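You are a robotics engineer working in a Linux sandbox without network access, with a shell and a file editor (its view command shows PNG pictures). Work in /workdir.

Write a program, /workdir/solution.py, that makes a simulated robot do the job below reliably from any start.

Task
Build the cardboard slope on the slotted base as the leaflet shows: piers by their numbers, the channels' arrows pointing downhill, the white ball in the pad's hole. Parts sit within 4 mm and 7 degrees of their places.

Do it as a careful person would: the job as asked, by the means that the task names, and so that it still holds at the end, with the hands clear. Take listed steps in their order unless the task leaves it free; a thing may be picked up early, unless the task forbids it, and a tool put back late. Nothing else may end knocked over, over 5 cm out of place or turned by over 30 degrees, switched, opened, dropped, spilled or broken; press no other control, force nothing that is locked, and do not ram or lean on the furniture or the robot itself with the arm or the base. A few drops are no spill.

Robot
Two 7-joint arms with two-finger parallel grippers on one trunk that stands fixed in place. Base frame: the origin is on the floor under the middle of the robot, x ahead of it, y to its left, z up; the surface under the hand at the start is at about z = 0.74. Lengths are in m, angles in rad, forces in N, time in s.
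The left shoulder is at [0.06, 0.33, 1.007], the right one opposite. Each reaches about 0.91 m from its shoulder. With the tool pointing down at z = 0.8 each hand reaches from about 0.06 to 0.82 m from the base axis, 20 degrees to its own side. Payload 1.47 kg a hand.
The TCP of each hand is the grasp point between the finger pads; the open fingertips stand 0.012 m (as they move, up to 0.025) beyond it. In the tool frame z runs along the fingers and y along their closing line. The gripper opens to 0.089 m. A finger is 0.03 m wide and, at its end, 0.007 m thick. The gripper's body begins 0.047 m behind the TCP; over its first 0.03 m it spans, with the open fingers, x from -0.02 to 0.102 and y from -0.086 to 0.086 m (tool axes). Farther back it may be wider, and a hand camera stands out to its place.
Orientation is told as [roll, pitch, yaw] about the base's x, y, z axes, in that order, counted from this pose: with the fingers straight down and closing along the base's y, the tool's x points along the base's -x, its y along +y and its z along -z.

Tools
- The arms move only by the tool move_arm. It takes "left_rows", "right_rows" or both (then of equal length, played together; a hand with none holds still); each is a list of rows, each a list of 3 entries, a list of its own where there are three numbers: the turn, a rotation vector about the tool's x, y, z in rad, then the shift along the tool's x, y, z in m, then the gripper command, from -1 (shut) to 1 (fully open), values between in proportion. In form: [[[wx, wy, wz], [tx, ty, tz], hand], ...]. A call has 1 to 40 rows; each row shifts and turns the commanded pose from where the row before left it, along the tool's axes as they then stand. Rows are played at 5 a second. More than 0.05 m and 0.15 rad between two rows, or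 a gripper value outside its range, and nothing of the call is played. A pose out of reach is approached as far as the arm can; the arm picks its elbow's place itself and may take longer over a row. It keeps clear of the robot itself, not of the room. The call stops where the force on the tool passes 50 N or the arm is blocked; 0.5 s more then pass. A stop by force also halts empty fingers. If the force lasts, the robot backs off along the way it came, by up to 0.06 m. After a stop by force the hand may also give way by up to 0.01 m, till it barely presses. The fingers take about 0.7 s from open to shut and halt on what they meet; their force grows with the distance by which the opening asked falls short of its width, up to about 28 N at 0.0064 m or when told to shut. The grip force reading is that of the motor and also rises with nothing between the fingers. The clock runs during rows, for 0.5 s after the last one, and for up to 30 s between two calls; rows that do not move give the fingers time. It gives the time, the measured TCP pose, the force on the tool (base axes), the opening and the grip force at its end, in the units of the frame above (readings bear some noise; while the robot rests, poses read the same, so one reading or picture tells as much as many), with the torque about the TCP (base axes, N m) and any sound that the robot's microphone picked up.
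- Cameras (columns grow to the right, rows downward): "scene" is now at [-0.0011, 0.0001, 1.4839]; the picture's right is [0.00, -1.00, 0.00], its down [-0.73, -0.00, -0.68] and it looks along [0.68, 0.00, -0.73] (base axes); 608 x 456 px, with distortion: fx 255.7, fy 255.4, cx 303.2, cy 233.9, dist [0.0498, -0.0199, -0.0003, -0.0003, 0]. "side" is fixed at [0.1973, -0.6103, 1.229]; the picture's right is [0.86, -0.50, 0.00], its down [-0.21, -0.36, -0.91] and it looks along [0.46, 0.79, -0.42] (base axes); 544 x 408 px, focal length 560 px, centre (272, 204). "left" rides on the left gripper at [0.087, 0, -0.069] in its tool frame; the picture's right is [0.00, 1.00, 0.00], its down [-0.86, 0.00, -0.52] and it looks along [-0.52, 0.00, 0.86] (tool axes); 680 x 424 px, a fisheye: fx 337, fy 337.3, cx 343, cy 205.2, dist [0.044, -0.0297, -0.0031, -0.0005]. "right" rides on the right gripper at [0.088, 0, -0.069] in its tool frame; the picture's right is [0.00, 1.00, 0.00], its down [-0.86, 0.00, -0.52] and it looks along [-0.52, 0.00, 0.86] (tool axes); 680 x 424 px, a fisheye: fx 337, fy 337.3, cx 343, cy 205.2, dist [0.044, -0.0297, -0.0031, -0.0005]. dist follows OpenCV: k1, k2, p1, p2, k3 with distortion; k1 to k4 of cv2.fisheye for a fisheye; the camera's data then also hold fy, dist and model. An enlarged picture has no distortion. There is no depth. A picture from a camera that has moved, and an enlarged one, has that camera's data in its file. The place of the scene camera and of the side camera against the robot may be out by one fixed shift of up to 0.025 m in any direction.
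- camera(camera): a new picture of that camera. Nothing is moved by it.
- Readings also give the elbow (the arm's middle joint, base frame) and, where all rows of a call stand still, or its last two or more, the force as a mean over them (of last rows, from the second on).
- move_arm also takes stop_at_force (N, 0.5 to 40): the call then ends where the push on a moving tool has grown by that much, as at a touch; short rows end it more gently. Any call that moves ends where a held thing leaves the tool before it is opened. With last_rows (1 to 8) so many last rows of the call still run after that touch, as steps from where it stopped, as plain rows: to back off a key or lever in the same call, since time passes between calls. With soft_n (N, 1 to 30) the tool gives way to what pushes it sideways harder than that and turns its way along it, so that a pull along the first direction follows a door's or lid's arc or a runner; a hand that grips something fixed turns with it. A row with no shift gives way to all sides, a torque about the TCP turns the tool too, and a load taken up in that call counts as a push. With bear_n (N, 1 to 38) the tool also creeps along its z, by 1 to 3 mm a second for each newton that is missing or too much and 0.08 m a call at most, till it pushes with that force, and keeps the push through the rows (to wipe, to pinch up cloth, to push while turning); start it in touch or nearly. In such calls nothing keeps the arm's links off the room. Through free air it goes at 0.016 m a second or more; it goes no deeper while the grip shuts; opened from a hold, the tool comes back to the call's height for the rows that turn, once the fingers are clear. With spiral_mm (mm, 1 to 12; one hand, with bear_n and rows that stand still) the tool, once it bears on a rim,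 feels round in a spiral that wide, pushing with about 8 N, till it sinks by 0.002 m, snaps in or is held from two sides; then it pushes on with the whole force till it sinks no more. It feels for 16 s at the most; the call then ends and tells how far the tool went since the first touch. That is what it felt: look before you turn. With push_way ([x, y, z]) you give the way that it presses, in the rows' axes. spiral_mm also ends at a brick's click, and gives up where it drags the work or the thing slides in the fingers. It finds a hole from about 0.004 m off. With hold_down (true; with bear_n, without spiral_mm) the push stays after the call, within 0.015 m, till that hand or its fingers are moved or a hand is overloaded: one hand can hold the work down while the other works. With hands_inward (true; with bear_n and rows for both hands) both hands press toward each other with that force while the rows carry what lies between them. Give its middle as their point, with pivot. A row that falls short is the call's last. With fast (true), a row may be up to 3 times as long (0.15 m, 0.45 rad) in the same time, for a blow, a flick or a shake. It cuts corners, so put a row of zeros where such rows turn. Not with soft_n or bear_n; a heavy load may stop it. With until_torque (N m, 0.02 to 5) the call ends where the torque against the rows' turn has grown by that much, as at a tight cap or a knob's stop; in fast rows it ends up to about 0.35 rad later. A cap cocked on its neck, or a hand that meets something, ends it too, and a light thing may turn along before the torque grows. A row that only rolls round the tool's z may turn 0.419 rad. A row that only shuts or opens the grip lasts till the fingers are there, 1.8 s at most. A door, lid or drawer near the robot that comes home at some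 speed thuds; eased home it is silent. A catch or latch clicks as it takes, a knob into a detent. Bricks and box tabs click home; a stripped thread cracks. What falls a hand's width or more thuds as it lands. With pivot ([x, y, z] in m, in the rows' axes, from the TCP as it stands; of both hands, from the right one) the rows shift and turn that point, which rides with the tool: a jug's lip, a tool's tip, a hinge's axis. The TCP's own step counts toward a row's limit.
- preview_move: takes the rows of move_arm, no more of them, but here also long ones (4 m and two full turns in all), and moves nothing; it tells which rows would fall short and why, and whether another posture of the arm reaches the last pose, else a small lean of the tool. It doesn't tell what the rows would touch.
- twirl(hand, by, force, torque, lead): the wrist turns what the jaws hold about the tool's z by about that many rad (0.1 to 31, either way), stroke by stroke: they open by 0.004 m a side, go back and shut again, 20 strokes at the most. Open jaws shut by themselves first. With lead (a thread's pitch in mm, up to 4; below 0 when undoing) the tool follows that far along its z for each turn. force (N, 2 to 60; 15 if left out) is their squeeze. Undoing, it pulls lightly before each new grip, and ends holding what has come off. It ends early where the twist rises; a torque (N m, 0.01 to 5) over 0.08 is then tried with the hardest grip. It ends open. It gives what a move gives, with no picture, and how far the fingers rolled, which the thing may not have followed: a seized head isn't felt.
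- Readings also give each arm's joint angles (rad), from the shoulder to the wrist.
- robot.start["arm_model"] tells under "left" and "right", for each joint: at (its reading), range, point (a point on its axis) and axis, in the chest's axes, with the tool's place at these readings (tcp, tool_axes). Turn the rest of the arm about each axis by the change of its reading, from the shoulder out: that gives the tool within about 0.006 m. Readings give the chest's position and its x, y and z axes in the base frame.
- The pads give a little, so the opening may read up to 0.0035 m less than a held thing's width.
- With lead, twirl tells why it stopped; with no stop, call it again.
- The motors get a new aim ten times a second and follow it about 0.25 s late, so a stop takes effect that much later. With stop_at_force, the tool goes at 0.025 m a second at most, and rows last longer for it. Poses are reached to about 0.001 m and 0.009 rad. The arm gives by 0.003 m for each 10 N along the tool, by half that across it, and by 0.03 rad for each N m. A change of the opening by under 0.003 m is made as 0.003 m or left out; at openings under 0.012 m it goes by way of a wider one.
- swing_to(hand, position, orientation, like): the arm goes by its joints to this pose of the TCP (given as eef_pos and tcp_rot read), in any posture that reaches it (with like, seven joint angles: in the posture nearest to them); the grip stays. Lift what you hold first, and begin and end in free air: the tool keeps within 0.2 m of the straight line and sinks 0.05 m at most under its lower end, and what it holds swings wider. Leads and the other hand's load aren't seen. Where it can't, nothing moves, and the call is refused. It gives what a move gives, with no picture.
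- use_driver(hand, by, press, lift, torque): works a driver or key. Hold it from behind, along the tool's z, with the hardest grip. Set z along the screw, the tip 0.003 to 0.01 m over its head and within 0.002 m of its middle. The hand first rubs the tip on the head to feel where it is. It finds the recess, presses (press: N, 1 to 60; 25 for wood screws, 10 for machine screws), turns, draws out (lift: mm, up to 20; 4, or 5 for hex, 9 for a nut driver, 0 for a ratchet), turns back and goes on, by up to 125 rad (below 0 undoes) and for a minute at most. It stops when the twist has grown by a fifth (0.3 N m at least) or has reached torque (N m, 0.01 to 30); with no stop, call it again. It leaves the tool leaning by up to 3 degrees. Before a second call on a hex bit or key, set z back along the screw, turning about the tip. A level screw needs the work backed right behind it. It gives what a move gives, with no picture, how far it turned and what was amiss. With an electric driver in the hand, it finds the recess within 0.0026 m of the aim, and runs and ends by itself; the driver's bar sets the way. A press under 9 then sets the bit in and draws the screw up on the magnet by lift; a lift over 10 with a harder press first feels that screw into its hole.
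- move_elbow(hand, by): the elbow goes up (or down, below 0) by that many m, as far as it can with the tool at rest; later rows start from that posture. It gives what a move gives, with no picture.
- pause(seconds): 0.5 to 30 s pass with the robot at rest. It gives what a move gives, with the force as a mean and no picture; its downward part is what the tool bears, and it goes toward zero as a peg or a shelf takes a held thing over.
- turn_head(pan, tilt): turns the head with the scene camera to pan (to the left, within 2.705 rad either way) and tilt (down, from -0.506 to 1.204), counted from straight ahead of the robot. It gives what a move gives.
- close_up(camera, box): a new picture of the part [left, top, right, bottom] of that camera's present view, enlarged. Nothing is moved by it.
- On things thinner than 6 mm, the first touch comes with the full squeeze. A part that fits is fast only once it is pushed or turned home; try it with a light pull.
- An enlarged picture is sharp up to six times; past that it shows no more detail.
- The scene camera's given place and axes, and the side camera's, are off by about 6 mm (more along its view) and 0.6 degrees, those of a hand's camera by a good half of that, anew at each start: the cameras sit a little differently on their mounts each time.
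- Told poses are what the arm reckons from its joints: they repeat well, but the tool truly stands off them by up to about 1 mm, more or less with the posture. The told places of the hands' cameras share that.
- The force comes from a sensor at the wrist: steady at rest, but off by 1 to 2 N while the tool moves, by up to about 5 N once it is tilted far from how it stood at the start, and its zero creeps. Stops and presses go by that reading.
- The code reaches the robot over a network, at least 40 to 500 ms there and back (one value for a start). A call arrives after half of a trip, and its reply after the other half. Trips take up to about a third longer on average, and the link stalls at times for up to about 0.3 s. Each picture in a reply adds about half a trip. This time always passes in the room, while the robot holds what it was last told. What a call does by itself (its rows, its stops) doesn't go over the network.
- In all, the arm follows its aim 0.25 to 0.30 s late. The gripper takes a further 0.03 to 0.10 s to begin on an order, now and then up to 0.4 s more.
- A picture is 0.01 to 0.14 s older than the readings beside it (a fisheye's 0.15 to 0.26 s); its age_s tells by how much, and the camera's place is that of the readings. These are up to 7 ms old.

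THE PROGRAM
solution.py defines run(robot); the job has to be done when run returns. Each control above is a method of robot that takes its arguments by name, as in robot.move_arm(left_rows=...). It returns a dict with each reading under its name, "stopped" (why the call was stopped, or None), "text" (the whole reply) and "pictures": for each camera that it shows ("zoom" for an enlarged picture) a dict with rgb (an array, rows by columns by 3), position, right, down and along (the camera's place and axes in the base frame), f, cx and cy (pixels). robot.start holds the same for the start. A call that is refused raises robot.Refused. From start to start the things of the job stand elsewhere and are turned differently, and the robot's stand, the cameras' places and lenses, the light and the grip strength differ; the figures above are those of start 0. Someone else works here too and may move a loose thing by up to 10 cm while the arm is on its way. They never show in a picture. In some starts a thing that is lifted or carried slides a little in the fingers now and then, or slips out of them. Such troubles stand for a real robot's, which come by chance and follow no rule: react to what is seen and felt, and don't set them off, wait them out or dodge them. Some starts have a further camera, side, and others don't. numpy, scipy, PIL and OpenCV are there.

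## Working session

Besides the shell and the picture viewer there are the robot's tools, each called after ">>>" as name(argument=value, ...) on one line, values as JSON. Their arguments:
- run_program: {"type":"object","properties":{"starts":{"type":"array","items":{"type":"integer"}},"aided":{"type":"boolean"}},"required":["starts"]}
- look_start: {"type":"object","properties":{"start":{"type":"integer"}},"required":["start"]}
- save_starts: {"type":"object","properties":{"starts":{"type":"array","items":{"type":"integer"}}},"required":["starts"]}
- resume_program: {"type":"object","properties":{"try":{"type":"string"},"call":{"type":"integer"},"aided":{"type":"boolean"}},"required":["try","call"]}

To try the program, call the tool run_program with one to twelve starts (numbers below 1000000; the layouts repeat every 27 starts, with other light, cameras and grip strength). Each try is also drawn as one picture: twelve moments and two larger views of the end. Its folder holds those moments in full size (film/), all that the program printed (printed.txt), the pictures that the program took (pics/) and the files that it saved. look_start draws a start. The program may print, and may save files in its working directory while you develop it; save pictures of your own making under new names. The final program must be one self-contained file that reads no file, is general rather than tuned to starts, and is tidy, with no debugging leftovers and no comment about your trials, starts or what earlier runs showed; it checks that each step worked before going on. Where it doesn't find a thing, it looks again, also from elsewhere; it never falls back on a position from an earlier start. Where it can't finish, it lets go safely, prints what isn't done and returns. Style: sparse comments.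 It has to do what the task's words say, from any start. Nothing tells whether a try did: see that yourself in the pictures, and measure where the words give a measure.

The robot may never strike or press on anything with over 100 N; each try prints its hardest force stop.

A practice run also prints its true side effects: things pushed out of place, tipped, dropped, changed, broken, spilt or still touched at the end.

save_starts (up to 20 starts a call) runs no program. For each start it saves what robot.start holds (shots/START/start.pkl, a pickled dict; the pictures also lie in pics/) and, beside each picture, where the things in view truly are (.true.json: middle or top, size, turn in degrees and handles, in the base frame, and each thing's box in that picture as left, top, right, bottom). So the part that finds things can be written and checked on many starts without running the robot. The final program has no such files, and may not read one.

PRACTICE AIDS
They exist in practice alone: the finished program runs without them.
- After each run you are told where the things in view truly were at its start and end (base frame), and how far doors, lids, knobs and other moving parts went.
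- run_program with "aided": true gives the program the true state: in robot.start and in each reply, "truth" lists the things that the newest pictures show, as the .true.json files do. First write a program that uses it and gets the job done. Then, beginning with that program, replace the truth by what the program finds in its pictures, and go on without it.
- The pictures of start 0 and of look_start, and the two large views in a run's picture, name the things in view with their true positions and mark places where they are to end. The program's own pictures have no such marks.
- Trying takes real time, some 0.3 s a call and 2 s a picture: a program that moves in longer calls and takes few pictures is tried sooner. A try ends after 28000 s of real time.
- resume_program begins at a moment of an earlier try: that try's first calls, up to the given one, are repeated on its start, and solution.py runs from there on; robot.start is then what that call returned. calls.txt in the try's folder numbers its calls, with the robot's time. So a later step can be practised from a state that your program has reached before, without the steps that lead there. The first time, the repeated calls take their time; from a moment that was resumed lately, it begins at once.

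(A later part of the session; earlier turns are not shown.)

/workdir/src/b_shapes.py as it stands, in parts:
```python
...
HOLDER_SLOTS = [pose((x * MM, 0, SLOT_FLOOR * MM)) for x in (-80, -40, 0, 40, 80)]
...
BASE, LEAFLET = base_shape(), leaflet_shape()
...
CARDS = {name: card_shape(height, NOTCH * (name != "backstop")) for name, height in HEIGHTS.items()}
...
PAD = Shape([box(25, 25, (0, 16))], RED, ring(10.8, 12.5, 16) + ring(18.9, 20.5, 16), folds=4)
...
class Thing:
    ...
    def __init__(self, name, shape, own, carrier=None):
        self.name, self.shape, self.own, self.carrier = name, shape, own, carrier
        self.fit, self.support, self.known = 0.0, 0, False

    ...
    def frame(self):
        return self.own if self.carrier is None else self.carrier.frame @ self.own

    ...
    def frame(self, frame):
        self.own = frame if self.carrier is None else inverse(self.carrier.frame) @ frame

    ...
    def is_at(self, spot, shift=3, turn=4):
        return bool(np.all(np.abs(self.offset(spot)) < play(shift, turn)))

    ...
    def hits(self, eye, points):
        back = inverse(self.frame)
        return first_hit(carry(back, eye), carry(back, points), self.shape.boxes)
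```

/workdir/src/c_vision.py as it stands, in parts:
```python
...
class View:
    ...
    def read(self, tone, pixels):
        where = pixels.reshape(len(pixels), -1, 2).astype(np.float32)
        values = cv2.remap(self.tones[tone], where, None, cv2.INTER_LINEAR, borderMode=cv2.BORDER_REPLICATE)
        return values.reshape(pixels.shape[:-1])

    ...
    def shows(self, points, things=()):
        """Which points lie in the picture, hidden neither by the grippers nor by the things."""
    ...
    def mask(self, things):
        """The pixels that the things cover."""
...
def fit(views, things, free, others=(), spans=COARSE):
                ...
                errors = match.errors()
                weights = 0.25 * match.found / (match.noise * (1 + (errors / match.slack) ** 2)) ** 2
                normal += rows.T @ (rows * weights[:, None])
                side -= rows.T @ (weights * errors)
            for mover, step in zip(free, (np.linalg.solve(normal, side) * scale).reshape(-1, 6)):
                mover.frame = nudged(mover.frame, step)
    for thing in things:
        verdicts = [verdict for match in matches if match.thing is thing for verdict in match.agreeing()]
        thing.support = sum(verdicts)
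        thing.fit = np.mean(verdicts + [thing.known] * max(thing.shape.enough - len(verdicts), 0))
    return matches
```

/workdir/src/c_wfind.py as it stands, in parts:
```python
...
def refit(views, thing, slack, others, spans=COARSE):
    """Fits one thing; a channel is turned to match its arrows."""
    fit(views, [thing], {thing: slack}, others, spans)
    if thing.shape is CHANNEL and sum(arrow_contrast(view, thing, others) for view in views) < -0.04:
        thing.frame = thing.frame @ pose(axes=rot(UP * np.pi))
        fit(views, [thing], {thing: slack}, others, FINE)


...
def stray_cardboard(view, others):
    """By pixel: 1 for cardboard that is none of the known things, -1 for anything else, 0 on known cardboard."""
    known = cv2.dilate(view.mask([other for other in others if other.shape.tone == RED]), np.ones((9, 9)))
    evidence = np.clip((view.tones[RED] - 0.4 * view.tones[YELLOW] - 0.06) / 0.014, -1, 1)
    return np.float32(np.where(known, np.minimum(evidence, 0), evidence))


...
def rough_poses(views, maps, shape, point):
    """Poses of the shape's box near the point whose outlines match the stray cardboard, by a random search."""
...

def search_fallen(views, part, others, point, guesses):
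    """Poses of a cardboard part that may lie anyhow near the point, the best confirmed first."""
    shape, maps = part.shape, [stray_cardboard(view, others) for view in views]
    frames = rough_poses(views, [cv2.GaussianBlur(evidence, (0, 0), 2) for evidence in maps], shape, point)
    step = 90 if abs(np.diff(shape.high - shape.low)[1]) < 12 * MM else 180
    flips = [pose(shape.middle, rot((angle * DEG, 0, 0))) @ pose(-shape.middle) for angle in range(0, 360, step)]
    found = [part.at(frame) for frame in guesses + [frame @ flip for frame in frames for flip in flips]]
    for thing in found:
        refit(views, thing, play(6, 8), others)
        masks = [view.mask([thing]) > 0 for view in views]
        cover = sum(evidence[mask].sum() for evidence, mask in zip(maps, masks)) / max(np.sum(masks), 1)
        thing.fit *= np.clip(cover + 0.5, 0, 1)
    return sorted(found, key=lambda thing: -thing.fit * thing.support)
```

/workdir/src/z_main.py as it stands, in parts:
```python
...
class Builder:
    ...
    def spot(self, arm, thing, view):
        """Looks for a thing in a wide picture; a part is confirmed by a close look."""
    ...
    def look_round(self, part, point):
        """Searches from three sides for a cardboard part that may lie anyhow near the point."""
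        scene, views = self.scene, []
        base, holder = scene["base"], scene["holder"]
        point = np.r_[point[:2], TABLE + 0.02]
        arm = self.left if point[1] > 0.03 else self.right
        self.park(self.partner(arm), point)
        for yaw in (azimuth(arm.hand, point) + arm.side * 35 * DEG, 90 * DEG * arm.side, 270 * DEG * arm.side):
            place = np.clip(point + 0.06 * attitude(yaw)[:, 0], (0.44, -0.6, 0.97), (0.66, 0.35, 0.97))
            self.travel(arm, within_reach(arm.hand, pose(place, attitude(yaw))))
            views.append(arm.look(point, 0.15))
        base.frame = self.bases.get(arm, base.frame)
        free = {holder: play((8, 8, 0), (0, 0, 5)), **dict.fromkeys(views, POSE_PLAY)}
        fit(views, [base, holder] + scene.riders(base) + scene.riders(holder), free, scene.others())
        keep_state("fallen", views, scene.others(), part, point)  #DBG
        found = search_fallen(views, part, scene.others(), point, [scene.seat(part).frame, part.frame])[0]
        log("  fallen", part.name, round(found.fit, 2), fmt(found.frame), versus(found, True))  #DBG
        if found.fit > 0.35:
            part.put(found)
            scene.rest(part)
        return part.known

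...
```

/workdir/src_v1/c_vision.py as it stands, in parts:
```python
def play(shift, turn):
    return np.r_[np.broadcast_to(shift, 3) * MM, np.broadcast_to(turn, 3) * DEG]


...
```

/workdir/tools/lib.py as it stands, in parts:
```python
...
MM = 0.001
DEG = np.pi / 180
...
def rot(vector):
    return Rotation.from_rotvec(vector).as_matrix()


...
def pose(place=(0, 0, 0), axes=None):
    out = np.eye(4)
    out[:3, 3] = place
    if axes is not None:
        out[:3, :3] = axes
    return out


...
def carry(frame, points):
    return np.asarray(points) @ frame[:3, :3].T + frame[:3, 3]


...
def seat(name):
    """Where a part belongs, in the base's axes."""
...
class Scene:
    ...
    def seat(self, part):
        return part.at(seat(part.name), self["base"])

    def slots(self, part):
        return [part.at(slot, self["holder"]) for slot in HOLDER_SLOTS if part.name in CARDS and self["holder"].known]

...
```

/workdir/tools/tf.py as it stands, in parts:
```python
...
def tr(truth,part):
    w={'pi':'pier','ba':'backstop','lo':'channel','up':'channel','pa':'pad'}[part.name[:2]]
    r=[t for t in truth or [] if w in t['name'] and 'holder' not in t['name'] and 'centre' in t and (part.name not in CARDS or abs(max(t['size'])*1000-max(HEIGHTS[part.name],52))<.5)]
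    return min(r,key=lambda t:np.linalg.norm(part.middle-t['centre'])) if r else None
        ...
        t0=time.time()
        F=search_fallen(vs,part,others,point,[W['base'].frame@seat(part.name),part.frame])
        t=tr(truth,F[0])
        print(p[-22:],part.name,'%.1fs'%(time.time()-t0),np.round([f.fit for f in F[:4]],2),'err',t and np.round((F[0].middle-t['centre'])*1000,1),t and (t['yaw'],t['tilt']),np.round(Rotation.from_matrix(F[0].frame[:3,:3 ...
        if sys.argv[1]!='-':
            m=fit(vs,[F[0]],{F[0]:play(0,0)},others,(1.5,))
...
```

View /workdir/view/a.png

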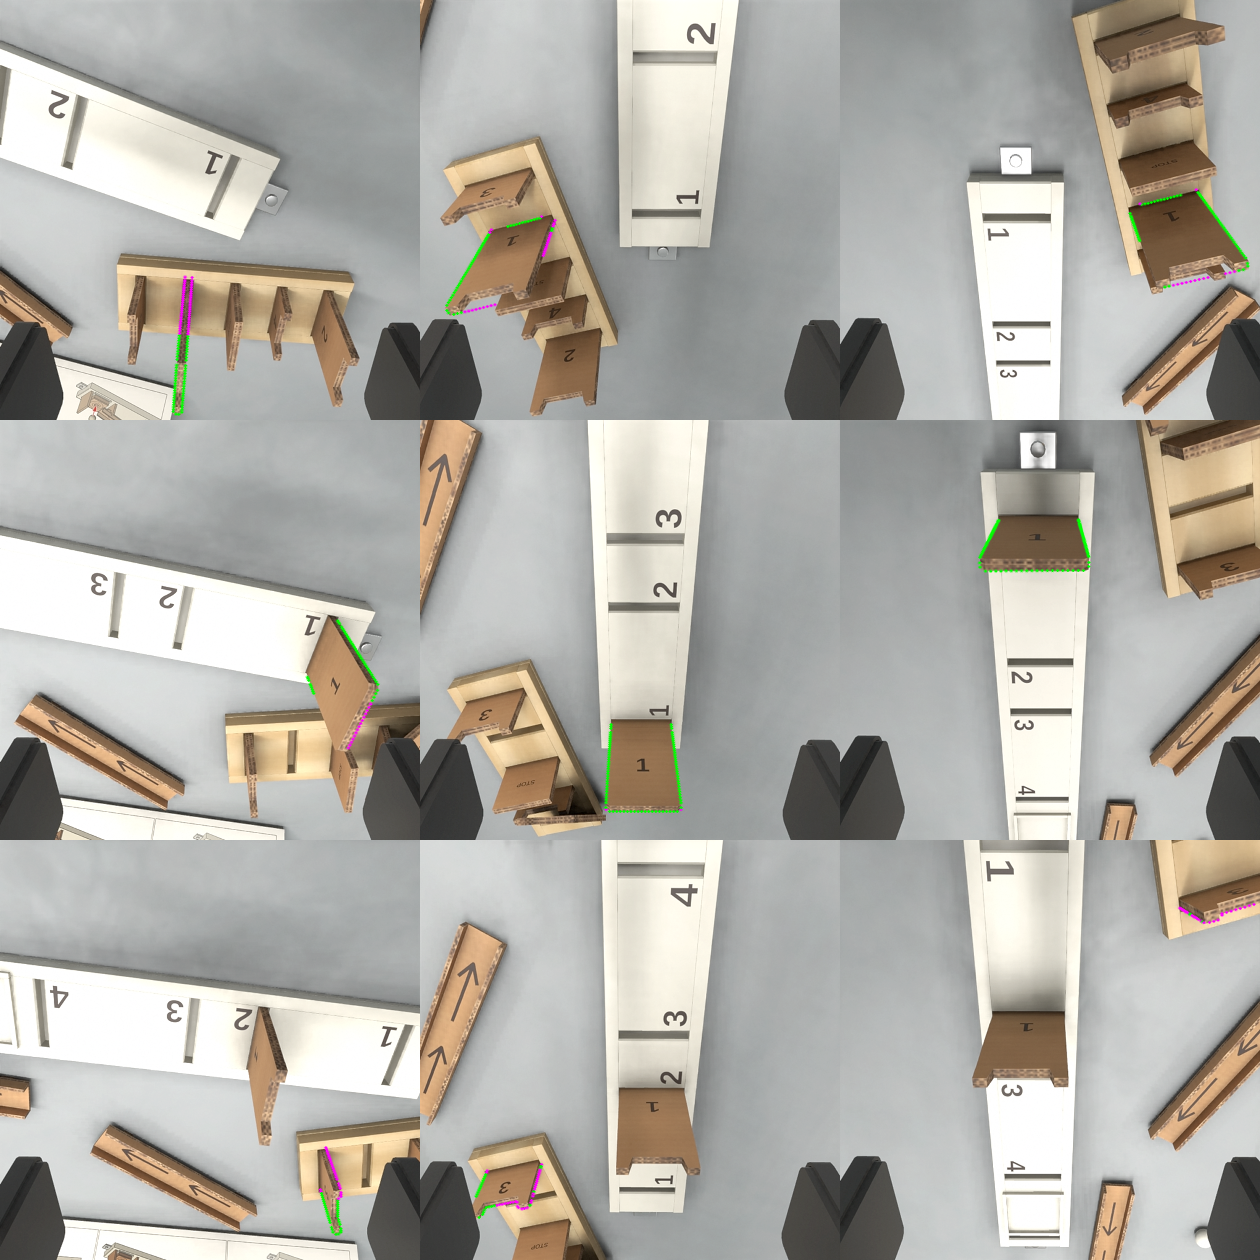

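```bash
cd /workdir; python - <<'E'
def sub(path,a,b,n=1):
    s=open(path).read(); assert s.count(a)>=1,(path,a); open(path,'w').write(s.replace(a,b) if n==0 else s.replace(a,b,n))
W,V,M='src/c_wfind.py','src/c_vision.py','src/z_main.py'
s=open(W).read(); a=s.index("def search_fallen")
s=s[:a]+'''def covered(view, evidence, thing, others):
    """The evidence at the pixels of an enlarged picture where the thing shows."""
    pixels = np.argwhere(view.mask([thing])[::2, ::2])[:, ::-1] * 2
    rays = carry(view.camera, np.c_[(pixels - view.centre) / view.focal, np.ones(len(pixels))])
    depths = np.minimum(thing.hits(view.eye, rays), 1)[:, None]
    shown = view.shows(view.eye + (rays - view.eye) * depths, [other for other in others if other.shape is not LEAFLET])
    return evidence[pixels[shown, 1], pixels[shown, 0]]


def search_fallen(views, part, others, point, guesses):
    """The likeliest pose of a cardboard part that may lie anyhow near the point."""
    shape, maps = part.shape, [stray_cardboard(view, others) for view in views]
    frames = rough_poses(views, [cv2.GaussianBlur(evidence, (0, 0), 2) for evidence in maps], shape, point)
    step = 90 if abs(np.diff(shape.high - shape.low)[1]) < 12 * MM else 180
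    flips = [pose(shape.middle, rot((angle * DEG, 0, 0))) @ pose(-shape.middle) for angle in range(0, 360, step)]
    if shape is PAD:
        flips = flips[:1] + [pose(shape.middle, rot((np.pi, 0, 0))) @ pose(-shape.middle)]
    ranks = {}
    for thing in map(part.at, guesses + [frame @ flip for frame in frames for flip in flips]):
        refit(views, thing, play(6, 8), others)
        evidence = np.concatenate([covered(view, image, thing, others) for view, image in zip(views, maps)] + [[-1]])
        thing.fit *= np.clip(min(evidence[evidence != 0].mean() + 0.3, 4 * evidence.mean()), 0, 1)
        ranks[thing] = evidence.sum() * (thing.fit + 0.3) * (1 + 0.04 * thing.frame[2, 2])
        thing.rank = ranks[thing]  #DBG
    search_fallen.ranks = sorted(ranks, key=ranks.get, reverse=True)  #DBG
    return max(ranks, key=ranks.get)
'''
open(W,'w').write(s)
sub(V,"        thing.support = sum(verdicts)\n","")
sub('src/b_shapes.py',"self.fit, self.support, self.known = 0.0, 0, False","self.fit, self.known = 0.0, False")
sub(M,"[scene.seat(part).frame, part.frame])[0]","[spot.frame for spot in [scene.seat(part)] + scene.slots(part)])")
E
python tools/build.py; cd tools; python - <<'E'
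s=open('tf.py').read(); a=s.index("        F=search_fallen"); b=s.index("        if sys.argv[1]!='-'")
s=s[:a]+'''        G=[W['base'].frame@seat(part.name)]+([W['holder'].frame@x for x in HOLDER_SLOTS] if part.name in CARDS and 'holder' in W else [])
        search_fallen(vs,part,others,point,G); F=search_fallen.ranks
        t=tr(truth,F[0]); tilt=lambda f:int(round(np.arccos(np.clip(f.frame[2,2],-1,1))/DEG))
        alt=[f for f in F if not f.is_at(F[0],4,10)][:1]
        print(p.split('runs/')[-1][:-4].replace('start','s'),part.name[:2]+part.name[-1],'%.1fs'%(time.time()-t0),'%.2f'%F[0].fit,'e%.0f'%np.abs((F[0].middle-t['centre'])*1000).max() if t else '-','t%d/%s'%(tilt(F[0]),t and t['tilt']),'far%.0f'%(np.linalg.norm(point[:2]-t['centre'][:2])*1000) if t else '',*['alt %.2f r%.2f t%d'%(f.fit,f.rank/F[0].rank,tilt(f)) for f in alt])
'''+s[b:]
open('tf.py','w').write(s)
E
(python tf.py - ../runs/022_start{6,9}/f[0-9]*.pkl ../runs/018_start0/f0{29,51}.pkl ../runs/018_start26/f085.pkl > /tmp/a.txt &
python tf.py - ../runs/022_start14/f[0-9]*.pkl ../runs/022_start2/f0[0-9]*.pkl ../runs/022_start2/f1{29,84}.pkl ../runs/022_start2/f2[12]*.pkl ../runs/019_start1/f061.pkl ../runs/019_start10/f035.pkl ../runs/019_start8/f{037,183}.pkl > /tmp/b.txt; wait); cat /tmp/a.txt /tmp/b.txt
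```

```text
022_s6/f019 pi1 2.3s 0.81 e2 t74/74 far29 alt 0.66 r0.78 t106
022_s6/f033 pi2 0.6s 0.60 e2 t0/0 far238 alt 0.03 r0.02 t0
022_s6/f036 pi2 1.8s 0.62 e1 t0/0 far46 alt 0.52 r0.76 t180
022_s6/f050 pi3 1.9s 0.35 e1 t2/0 far174 alt 0.30 r0.81 t87
022_s6/f053 pi3 2.2s 0.53 e1 t0/0 far26 alt 0.48 r0.78 t180
022_s6/f067 pi4 1.6s 0.93 e0 t1/0 far2 alt 0.69 r0.63 t180
022_s6/f087 bap 0.3s 0.00 e253 t0/0 far217 alt 0.00 r1.00 t0
022_s6/f090 bap 2.3s 0.99 e0 t0/0 far25 alt 0.99 r0.92 t180
022_s6/f098 bap 2.2s 0.99 e1 t90/90 far5 alt 0.99 r1.00 t90
022_s6/f104 bap 2.2s 0.98 e1 t90/90 far6 alt 0.98 r1.00 t90
022_s6/f110 bap 2.1s 0.99 e1 t90/90 far5 alt 0.99 r1.00 t90
022_s6/f116 bap 2.2s 0.99 e1 t90/90 far6 alt 0.99 r1.00 t90
022_s9/f019 pi1 2.6s 0.96 e1 t90/90 far57 alt 0.74 r0.77 t90
022_s9/f033 pi2 1.9s 0.86 e12 t1/0 far170 alt 0.75 r0.90 t0
022_s9/f049 pi3 2.4s 0.97 e1 t11/12 far3 alt 0.87 r0.80 t169
022_s9/f065 pi4 1.9s 0.92 e1 t14/14 far2 alt 0.83 r0.79 t167
022_s9/f080 pad 1.6s 0.99 e1 t1/0 far1 alt 0.99 r0.92 t179
022_s9/f091 bap 2.0s 0.98 e2 t90/90 far164 alt 0.98 r1.00 t90
022_s9/f115 upl 4.5s 0.99 e1 t139/138 far15 alt 0.75 r0.59 t165
018_s0/f029 pi2 2.3s 0.98 e2 t110/110 far95 alt 0.77 r0.79 t70
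018_s0/f051 pi3 2.6s 0.94 e1 t57/58 far24 alt 0.74 r0.73 t124
018_s26/f085 upl 4.2s 0.88 e3 t9/0 far3 alt 0.79 r0.84 t124
022_s14/f019 pi1 2.4s 0.77 e1 t0/0 far72 alt 0.67 r0.80 t180
022_s14/f033 pi2 1.9s 0.90 e1 t0/0 far28 alt 0.82 r0.81 t180
022_s14/f047 pi3 2.1s 0.89 e1 t12/12 far3 alt 0.88 r0.88 t168
022_s14/f063 pi4 0.3s 0.00 e41 t0/0 far337 alt 0.00 r1.00 t0
022_s14/f066 pi4 1.7s 0.13 e340 t96/0 far433 alt 0.08 r0.53 t157
022_s14/f070 pi4 1.6s 0.22 e326 t78/0 far381 alt 0.14 r0.85 t98
022_s14/f074 pi4 2.0s 0.44 e2 t2/0 far10 alt 0.55 r0.92 t179
022_s14/f081 pad 1.4s 1.00 e1 t1/0 far6 alt 1.00 r0.93 t179
022_s14/f093 bap 2.0s 0.97 e0 t14/14 far5 alt 0.97 r0.93 t166
022_s2/f019 pi1 2.2s 0.68 e1 t0/0 far87 alt 0.67 r0.85 t180
022_s2/f041 pi2 1.8s 0.11 e94 t180/52 far190 alt 0.00 r-0.83 t1
022_s2/f057 pi3 1.9s 0.42 e1 t0/0 far158 alt 0.31 r0.76 t87
022_s2/f081 pi3 2.5s 0.30 e110 t53/0 far1 alt 0.56 r0.92 t1
022_s2/f099 pi4 2.2s 0.17 e22 t79/9 far2 alt 0.22 r0.98 t95
022_s2/f129 bap 2.1s 0.98 e0 t0/0 far82 alt 0.98 r0.92 t180
022_s2/f184 lol 4.3s 0.94 e1 t19/19 far25 alt 0.85 r0.82 t129
022_s2/f218 upl 3.8s 0.89 e1 t36/36 far3 alt 0.64 r0.70 t143
022_s2/f227 upl 4.5s 0.51 e6 t137/36 far4 alt 0.47 r0.97 t36
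019_s1/f061 bap 2.5s 0.66 e1 t0/0 far47 alt 0.66 r0.92 t180
019_s10/f035 pi3 2.4s 0.56 e2 t12/12 far5 alt 0.46 r0.77 t168
019_s8/f037 pi1 2.5s 0.69 e2 t90/90 far50 alt 0.52 r0.77 t90
019_s8/f183 pad 1.6s 0.74 e3 t4/5 far3 alt 0.77 r0.95 t176
```

```bash
cd /workdir; wc -l src/*.py; cat src/d_dbg.py; cat src/z_main.py
```

```text
  109 src/a_geom.py
  204 src/b_shapes.py
  206 src/c_vision.py
  260 src/c_wfind.py
   80 src/d_dbg.py
  199 src/e_arm.py
  155 src/f_plan.py
   97 src/g_scene.py
  366 src/z_main.py
 1676 total
import pickle, time
np.set_printoptions(precision=2, suppress=True, linewidth=220)
_LOG = []
_COUNT = [0, 0]
_TRUTH = [None]


def log(*a):
    if not _LOG:
        _LOG.append(open("log.txt", "w"))
    print(*a, file=_LOG[0], flush=True)


def fmt(frame):
    return "%s %s" % (np.round(frame[:3, 3] * 1000, 1), np.round(Rotation.from_matrix(frame[:3, :3]).as_euler("xyz") / DEG, 1))


def fmd(d):
    return "%s %s" % (np.round(d[:3] * 1000, 1), np.round(d[3:] / DEG, 1))


def keep_view(hand, picture, view, reply):
    _COUNT[0] += 1
    _COUNT[1] += 1
    view.number = _COUNT[0]
    _TRUTH[0] = reply.get("truth")
    ok, png = cv2.imencode(".png", np.ascontiguousarray(picture["rgb"]))
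    pickle.dump((hand, {**picture, "rgb": png}, view.lens.frame, view.lens.gains, view.screens), open("v%03d.pkl" % view.number, "wb"))
    log("    #%d view" % _COUNT[1], view.number, hand)


def keep_state(tag, views, things, part=None, point=None):
    things = list(things) + [part] * (part is not None and part not in things)
    pickle.dump((tag, [v.number for v in views], [(t.name, t.frame, getattr(t.carrier, "name", getattr(t.carrier, "hand", None))) for t in things]), open("s%03d.pkl" % views[0].number, "wb"))
    if tag in ("fallen", "outlook"):
        pickle.dump((part.name, point, _TRUTH[0], [v.frame for v in views]), open("%s%03d.pkl" % (tag[0], views[0].number), "wb"))


def versus(thing, full=False):
    word = {"pi": "pier", "ba": "backstop", "lo": "channel", "up": "channel", "pa": "pad", "ho": "holder"}[thing.name[:2]] if thing.name not in ("ball", "base") else {"ball": "white ball", "base": "base"}[thing.name]
    rows = [t for t in _TRUTH[0] or [] if word in t["name"] and "centre" in t and ("holder" in t["name"]) == (word == "holder")]
    if thing.name in CARDS:
        rows = [t for t in rows if abs(max(t["size"]) * 1000 - max(HEIGHTS[thing.name], 52)) < 0.5]
    if not rows:
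        return ""
    t = min(rows, key=lambda t: np.linalg.norm(thing.middle - t["centre"]))
    return "vs truth %s" % np.round((thing.middle - t["centre"]) * 1000, 1) + (" %s" % {k: v for k, v in t.items() if k in ("centre", "yaw", "tilt", "foot_top_z")} if full else "")


DROPS = ["pier 1", "pier 2", "pier 3", "pier 4", "pad", "backstop", "lower channel", "upper channel", "ball"]
SKIP = ()
SEED = 1


def maybe_drop(builder, arm, goal):
    part = arm.part
    if part.name in DROPS:
        DROPS.remove(part.name)
        r = np.random.default_rng(int(abs(builder.rig.robot.start["left_eef_pos"][1]) * 1e5) * 20 + len(DROPS) + 1000003 * SEED)
        way = [arm.aim, builder.raised(arm, arm.aim), builder.raised(arm, goal), goal]
        k, t = r.choice(3, p=(0.35, 0.45, 0.2)), r.random()
        steps = [way[k]] + path(arm.hand, way[k], way[k + 1], 0.01, 0.05)
        arm.go(*way[1:k + 1], steps[int(t * len(steps))])
        log("NOTE test drop", part.name, k, round(t, 2))
        arm.opening = arm.width + 4 * MM
        arm.go(*way[k + 1:], goal)


def log_call(rig, control, arguments):
    r = rig.readings
    _COUNT[1] += 1
    for arm in rig.arms:
        if arguments.get("hand") == arm.hand or arm.hand + "_rows" in arguments:
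            y, l = yaw_and_lean(arm.frame[:3, :3])
            opts = {k: v for k, v in arguments.items() if "rows" not in k and k not in ("hand", "position", "orientation", "like")}
            log("    #%d %.0fs %s %s y%.1f l%s w%.1f/%.0f F%s e%.2f J%s %s %s" % (_COUNT[1], r["time"], arm.hand[0], np.round(arm.frame[:3, 3] * 1000, 1), y / DEG, np.round(l / DEG, 1),
                arm.width * 1000, arm.reading("grasp_force"), np.round(arm.reading("ft_force"), 1), arm.reading("elbow")[1], np.round(arm.reading("joint angles"), 1), opts or "", (r["stopped"] or "")[:60]))
            for line in r["text"].splitlines():
                if any(w in line.lower() for w in ("sound", "thud", "short", "click", "since the first", "left the")):
                    log("      TEXT", line[:250])
CRUISE = TABLE + 0.128
OUTLOOKS = (("right", 0.55, -0.2), ("left", 0.55, 0.2), ("right", 0.6, -0.38), ("right", 0.44, -0.1), ("left", 0.44, 0.15),
            ("right", 0.44, -0.42))


def outlook(arm, x, y):
    """A pose from which the hand's camera has a wide view of the table."""
    return pose((x, y, 1.08), attitude(azimuth(arm.hand, (x, y)) + arm.side * 20 * DEG, (0, -5 * DEG)))


class Builder:
    def __init__(self, robot):
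        self.rig = Rig(robot)
        self.left, self.right = self.rig.arms
        self.scene = Scene()
        self.bases = {}

    def arm(self, hand):
        return self.left if hand == "left" else self.right

    def partner(self, arm):
        return self.left if arm is self.right else self.right

    # Getting about

    def raised(self, arm, frame):
        low = min(lowest(frame @ own, boxes) for own, boxes in arm.load())
        return within_reach(arm.hand, shifted(frame, UP * max(CRUISE - low, 0)))

    def travel(self, arm, goal):
        """Goes up, over and down to the goal, by a way that is clear of what stands on the table."""
        obstacles, load = self.scene.obstacles(arm.part), arm.load()

        def clearance(frames):
            return min(obstacles.gaps(frame @ own, boxes, 0.02).min() for frame in frames for own, boxes in load)

        up, over = self.raised(arm, arm.aim), self.raised(arm, goal)
        needed = min(0.015, clearance([up, over]) - 2 * MM)
        for pulls in sorted(itertools.product((0, 0.05, 0.12), repeat=2), key=sum):
            way = [up] + [shifted(frame, (-pull, 0, 0)) for frame, pull in zip((up, over), pulls)] + [over, goal]
            if clearance(path(arm.hand, way[1], way[2], 0.02, 0.15)) >= needed:
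                break
        arm.go(*(frame for before, frame in zip([arm.aim] + way, way) if not np.allclose(before, frame, atol=1e-4)))

    def park(self, arm, *places):
        """Puts an idle hand on its own side of these places, with its camera turned to them."""
        wanted = max(arm.side * place[1] for place in places) + 0.38
        y = np.clip(wanted, 0.1, 0.34 if arm is self.left else 0.56)
        x = np.clip(0.55 - (wanted - y), 0.44, 0.55)
        goal = pose((x, arm.side * y, 1.05), attitude(-arm.side * 90 * DEG, (-arm.side * 15 * DEG, 0)))
        if np.abs(difference(arm.aim, goal)).max() > 0.04:
            self.travel(arm, goal)
        joints = arm.reading("joint angles")
        if abs(joints[2]) > 0.7:
            log("NOTE unwind", arm.hand, joints)  #DBG
            arm.swing(goal, joints[6])

    def open_up(self, arm):
        """Takes an empty hand up and opens it, so that its camera has a free view."""
        if arm.opening < WIDEST:
            arm.go(self.raised(arm, arm.aim))
            arm.opening = WIDEST

    # Finding things

    def survey(self):
        scene = self.scene
        for arm in (self.right, self.left):
            arm.step(UP * max(1.1 - arm.aim[2, 3], 0))
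        for arm in (self.right, self.left):
            arm.swing(outlook(arm, 0.55, 0.2 * arm.side), -2.8)
        views = {arm: arm.look() for arm in self.rig.arms}
        for name, arm in (("base", self.left), ("leaflet 1", self.right), ("leaflet 2", self.right), ("holder", self.left)):
            if not self.spot(arm, scene[name], views[arm]):
                self.find(scene[name])
        self.calibrate(self.right, views[self.right])
        self.travel(self.right, outlook(self.right, 0.55, -0.2))
        views[self.right] = self.right.look()
        for name in ("pad", "lower channel", "upper channel", "ball"):
            self.spot(self.right, scene[name], views[self.right])
        self.calibrate(self.left, views[self.left])
        self.read_holder()
        for name in ("pad", "lower channel", "upper channel", "ball"):
            if not scene[name].known:
                self.find(scene[name])
        scene.clutter = clutter_map(views.values(), scene.others())

    def calibrate(self, arm, first):
        """Learns how the camera sits on its mount, from the base as it looks at several turns of the wrist."""
        base = self.scene["base"]
        self.park(self.partner(arm), base.middle)
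        views = [first]
        for yaw, aside in ((90, 0), (180, 0.08), (270, 0.16)):
            spot = (*base.middle[:2] + (0, aside * arm.side), 0.95)
            self.travel(arm, within_reach(arm.hand, pose(spot, attitude(arm.side * yaw * DEG))))
            views.append(arm.look())
        fit_mount(views, base)
        self.bases[arm] = base.frame
        log("calibrated", arm.hand, round(base.fit, 2), fmt(base.frame), "lens", fmd(difference(np.eye(4), arm.lens.frame)))  #DBG

    def read_holder(self):
        """Tells the cards in the holder apart, from above both of its ends."""
        scene, arm, views = self.scene, self.left, []
        holder = scene["holder"]
        for along in (-0.06, 0.06):
            x, y, z = carry(holder.frame, (along, 0, 0.2))
            self.travel(arm, within_reach(arm.hand, pose((x - 0.1, min(y, 0.36), z), attitude(np.pi, (0, -25 * DEG)))))
            views.append(arm.look(holder.middle + UP * 0.04, 0.13))
        holder.frame = flat(*holder.frame[:2, 3], yaw_of(holder.frame))
        fit(views, [holder], {holder: ON_TABLE, views[1]: POSE_PLAY}, scene.others(), (12, 8, 5) + FINE)
        for card in sort_cards(views, holder):
            scene[card.name].put(card)
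        free = {holder: play((3, 3, 0), (0, 0, 2)), views[1]: POSE_PLAY}
        fit(views, [holder] + scene.riders(holder), free, scene.others(), FINE)
        log("holder", round(holder.fit, 2), fmt(holder.frame), versus(holder), [c.name[-1] + " %.2f" % c.fit for c in scene.riders(holder)])  #DBG

    def spot(self, arm, thing, view):
        """Looks for a thing in a wide picture; a part is confirmed by a close look."""
        for found in self.scene.seek(thing, view):
            log("seek", thing.name, round(found.fit, 2), fmt(found.frame))  #DBG
            if thing.name in ORDER:
                close = self.confirm(arm, found)
                if not found.known or thing.shape is BALL and (found.fit < 0.75 or not looks_white(close, found, self.scene.others())):
                    continue
            if thing.shape is HOLDER:
                found.own = max(found.own @ HOLDER.turns, key=lambda frame: frame[:3, 0] @ thing.frame[:3, 0])
            thing.put(found)
            return True
        return False

    def find(self, thing):
        """Searches for a thing from one outlook after another, starting near where it was last."""
        scene, last, visited = self.scene, thing.middle, []
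        log("FIND", thing.name, np.round(last * 1000))  #DBG
        for arm in self.rig.arms:
            self.open_up(arm)
        for hand, x, y in sorted(OUTLOOKS, key=lambda place: np.linalg.norm(last[:2] - (0.12, 0) - place[1:])):
            arm = self.arm(hand)
            self.park(self.partner(arm), (x, y))
            self.travel(arm, outlook(arm, x, y))
            view = arm.look()
            keep_state("outlook", [view], scene.others(), thing)  #DBG
            if self.spot(arm, thing, view):
                return
            for point in [last] + stray_spots(view, scene.others(), last)[:2] if thing.shape.tone == RED else []:
                if all(np.linalg.norm((point - other)[:2]) > 0.06 for other in visited) and len(visited) < 4:
                    visited.append(point)
                    if self.look_round(thing, point):
                        return
        raise Stuck(f"the {thing.name} can't be found")

    def look_round(self, part, point):
        """Searches from three sides for a cardboard part that may lie anyhow near the point."""
        scene, views = self.scene, []
        base, holder = scene["base"], scene["holder"]
        point = np.r_[point[:2], TABLE + 0.02]
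        arm = self.left if point[1] > 0.03 else self.right
        self.park(self.partner(arm), point)
        for yaw in (azimuth(arm.hand, point) + arm.side * 35 * DEG, 90 * DEG * arm.side, 270 * DEG * arm.side):
            place = np.clip(point + 0.06 * attitude(yaw)[:, 0], (0.44, -0.6, 0.97), (0.66, 0.35, 0.97))
            self.travel(arm, within_reach(arm.hand, pose(place, attitude(yaw))))
            views.append(arm.look(point, 0.15))
        base.frame = self.bases.get(arm, base.frame)
        free = {holder: play((8, 8, 0), (0, 0, 5)), **dict.fromkeys(views, POSE_PLAY)}
        fit(views, [base, holder] + scene.riders(base) + scene.riders(holder), free, scene.others())
        keep_state("fallen", views, scene.others(), part, point)  #DBG
        found = search_fallen(views, part, scene.others(), point, [spot.frame for spot in [scene.seat(part)] + scene.slots(part)])
        log("  fallen", part.name, round(found.fit, 2), fmt(found.frame), versus(found, True))  #DBG
        if found.fit > 0.35:
            part.put(found)
            scene.rest(part)
        return part.known

    def confirm(self, arm, part, spans=COARSE):
        """Takes a close look at a part that lies loose or in the holder; it is then known better, or not at all."""
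        scene, holder = self.scene, self.scene["holder"]
        before = part.frame  #DBG
        if part.carrier is holder:
            view = arm.look(part.middle, 0.1)
            free = {holder: play((5, 5, 0), (0, 0, 3)), part: play((0.2, 0.4, 0), (0.2, 0.5, 0.3))}
            fit([view], [holder] + scene.riders(holder), free, scene.others(), spans)
            holder.known = holder.fit > 0.5
            log("  holder fit", round(holder.fit, 2), versus(holder))  #DBG
        else:
            view = arm.look(part.middle, 0.03 + np.linalg.norm(part.shape.high - part.shape.middle))
            level = np.abs(part.frame[2, :3]).max() > 0.9995 and lowest(part.frame, part.shape.boxes) < TABLE + 2.5 * MM
            slack = play((5, 5, 0), 0) if part.shape is BALL else table_play(part.frame) if level else play(3, 1)
            refit([view], part, slack, scene.others(), spans)
            part.known = part.fit > (0.5 if part.shape is BALL else 0.7 if level and part.name not in CARDS else 0.25)
        keep_state("confirm", [view], scene.others(), part)  #DBG
        log("  confirm", part.name, round(part.fit, 2), fmd(difference(before, part.frame)), versus(part))  #DBG
        return view

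    def inspect(self, arm, part, goal, span):
        """Fits the base or the holder, and the part that is at or over its goal there, to fresh pictures."""
        scene, carrier = self.scene, goal.carrier
        free = {carrier: play((3, 3, 0), (0, 0, 1))}
        if carrier.shape is BASE:
            carrier.frame, free[carrier] = self.bases[arm], play((1.2, 1.2, 0.5), (0, 0, 0.1))
        before = part.own, carrier.frame  #DBG
        views = [arm.look(goal.middle, 0.1 if part.shape is CHANNEL else 0.08)]
        if part.name in CARDS:
            views.append(self.partner(arm).look(goal.middle, 0.09))
            free[views[1]] = play(2, 0.2)
        keep_state("inspect", views, scene.others(), part)  #DBG
        built = [carrier] + [thing for thing in scene.riders(carrier) if thing is not part]
        fit(views, built, free, scene.others(), (4,) + FINE)
        free[part] = play(3, 0 if part.shape is BALL else 3)
        free.update({scene[name]: play((0.2, 0.3, 0), (0, 0.7, 0)) for name in PIERS_UNDER.get(part.name, ())})
        own = part.own
        fit(views, built + [part], free, scene.others(), (span,) + FINE)
        if part.fit < 0.5 and part is arm.part:
            log("NOTE poor fit in hand", part.name, round(part.fit, 2))  #DBG
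            other = part.at(own, arm)
            fit(views, [other], {other: 3 * free[part]}, scene.others(), (16, 11, 7, 5) + FINE)
            if other.fit > part.fit + 0.1:
                part.own, part.fit = other.own, other.fit
        log("  inspect", part.name, "base %.2f" % carrier.fit, fmd(difference(before[1], carrier.frame)), "part %.2f" % part.fit, fmd(difference(before[0], part.own)), "dev", fmd(part.offset(goal)), versus(part))  #DBG

    # Handling parts

    def aim_at(self, arm, part, spans):
        self.confirm(arm, part, spans)
        if part not in self.scene.others():
            raise Setback(f"the {part.name} isn't where it was")

    def pick(self, arm, part, grip):
        arm.go(self.raised(arm, arm.aim))
        arm.opening = grip.opening
        self.travel(arm, self.raised(arm, part.frame @ grip.tool))
        self.aim_at(arm, part, COARSE)
        closing = (part.frame @ grip.tool)[:3, 1]
        top = carry(part.frame, part.shape.corners)[..., 2].max()
        away = UP - closing * closing[2]
        away *= (top + 0.008 - lowest(part.frame @ grip.tool, gripper_boxes(grip.opening))) / away[2]
        arm.go(shifted(part.frame @ grip.tool, away), shift=0.005, stop_at_force=6)
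        self.aim_at(arm, part, FINE)
        arm.settle(shifted(part.frame @ grip.tool, away), (0, 0, fingertip(grip.opening)))
        stopped = arm.step(away * ((part.frame @ grip.tool)[2, 3] - arm.frame[2, 3]) / away[2], shift=0.003, stop_at_force=5)
        miss = difference(grip.tool, inverse(part.frame) @ arm.frame)
        log("  at grip", fmd(miss), stopped or "")  #DBG
        if np.linalg.norm(miss[:3]) < 5 * MM:
            arm.grip(grip.width - 5 * MM)
        if not arm.grips_something or abs(arm.width - grip.width) > 2.8 * MM:
            part.known = False
            arm.grip(grip.opening)
            raise Setback(f"the fingers missed the {part.name}")
        arm.part = part
        part.put(part.at(inverse(nudged(grip.tool, miss * (1, 0, 1, 0, 1, 0))), arm))
        arm.step(UP * 0.018, shift=0.004)

    def insert(self, arm, goal):
        """Lowers the held part into its goal on the base or the holder, lets go and checks that it stays there."""
        part = arm.part
        entry = {CHANNEL: NOTCH, PAD: 5, BALL: 3}.get(part.shape, DECK - SLOT_FLOOR) * MM
        sunk = 1.5 * MM if part.shape is PAD else 3.2 * MM

        def over(height):
            return shifted(goal.frame @ inverse(part.own), UP * (entry + height))

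        def proud():
            return part.middle[2] - goal.middle[2]

        maybe_drop(self, arm, over(0.016))  #DBG
        self.travel(arm, over(0.016))
        for _ in range(3):
            self.inspect(arm, part, goal, 7)
            arm.move(over(0.004), shift=0.004, stop_at_force=5)
            self.inspect(arm, part, goal, 3)
            arm.settle(over(0.003), part.own[:3, 3])
            log("  ready", fmd(part.offset(goal)))  #DBG
            arm.step(-UP * (entry + 0.006), shift=0.001, stop_at_force=4)
            log("  down", fmd(part.offset(goal)))  #DBG
            if proud() < sunk:
                break
            if part.shape is not BALL:
                arm.step(UP * 0.0015)
                arm.move(arm.aim, bear_n=7, spiral_mm=3, push_way=(-arm.aim[2, :3]).tolist())
                log("  SPIRAL", fmd(part.offset(goal)))  #DBG
            self.inspect(arm, part, goal, 5)
            if proud() < sunk:
                break
            arm.step(UP * (entry + 0.012 - proud()), shift=0.004)
        else:
            raise Setback(f"the {part.name} won't go in")
        arm.release(goal)
        arm.step(UP * 0.035, shift=0.007)
        self.inspect(arm, part, goal, 4)
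        if part.fit < 0.35 or not part.is_at(goal, (4, 3, 3)):
            part.known = False
            raise Setback(f"the {part.name} didn't stay in its place")
        part.put(goal)

    def set_down(self, arm, spot, known=True):
        """Takes the held part over a spot, lowers it till it touches and lets go."""
        try:
            self.travel(arm, shifted(spot.frame @ inverse(arm.part.own), UP * 0.025))
        finally:
            if arm.part:
                with contextlib.suppress(Setback):
                    arm.step(UP * (TABLE - 0.01 - lowest(arm.part.frame, arm.part.shape.boxes)), shift=0.003, stop_at_force=4)
            if arm.part:
                arm.release(spot, known)

    def transfer(self, part, failed):
        plan = self.scene.plan(part, failed)
        if plan is None:
            raise Stuck(f"there is no way to grip the {part.name}")
        arm, origin = self.arm(plan.hand), part.at(part.own, part.carrier)
        log("==", part.name, plan.hand, "cost %.1f" % plan.cost, "grip", fmt(plan.grip.tool), "open %.0f" % (plan.grip.opening * 1000), "to", getattr(plan.goal.carrier, "name", "table"), fmt(plan.goal.frame))  #DBG
        self.open_up(self.partner(arm))
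        self.park(self.partner(arm), part.middle, plan.goal.middle)
        try:
            self.pick(arm, part, plan.grip)
            if plan.goal.carrier:
                self.insert(arm, plan.goal)
            else:
                self.set_down(arm, plan.goal)
        except Setback:
            failed.append((plan.hand, origin.frame @ plan.grip.tool))
            if arm.part:
                self.set_down(arm, origin, known=False)
            raise

    def install(self, part):
        scene, failed, trouble = self.scene, [], None
        for _ in range(10):
            try:
                for thing in (part.carrier, part):
                    if thing and not thing.known:
                        self.find(thing)
                if scene.in_place(part):
                    return
                self.transfer(part, failed)
            except Setback as setback:
                log("SETBACK", part.name, setback)  #DBG
                trouble = setback
        if not scene.in_place(part):
            raise Stuck(trouble)

    def build(self):
        self.survey()
        for name in ORDER:
            if name == "lower channel":
                self.scene.name_channels()
            if name in SKIP: continue  #DBG
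            try:  #DBG
                self.install(self.scene[name])
            except Stuck as reason:  #DBG
                log("STUCK", name, reason)  #DBG

    def withdraw(self):
        for arm in self.rig.arms:
            with contextlib.suppress(Setback):
                self.open_up(arm)
                self.park(arm, self.scene["base"].middle)


def run(robot):
    builder = Builder(robot)
    try:
        builder.build()
    except (Stuck, Setback) as reason:
        log("STUCK", reason)  #DBG
        print("Not done:", ", ".join(name for name in ORDER if not builder.scene.in_place(builder.scene[name])), "-", reason)
    builder.withdraw()
```

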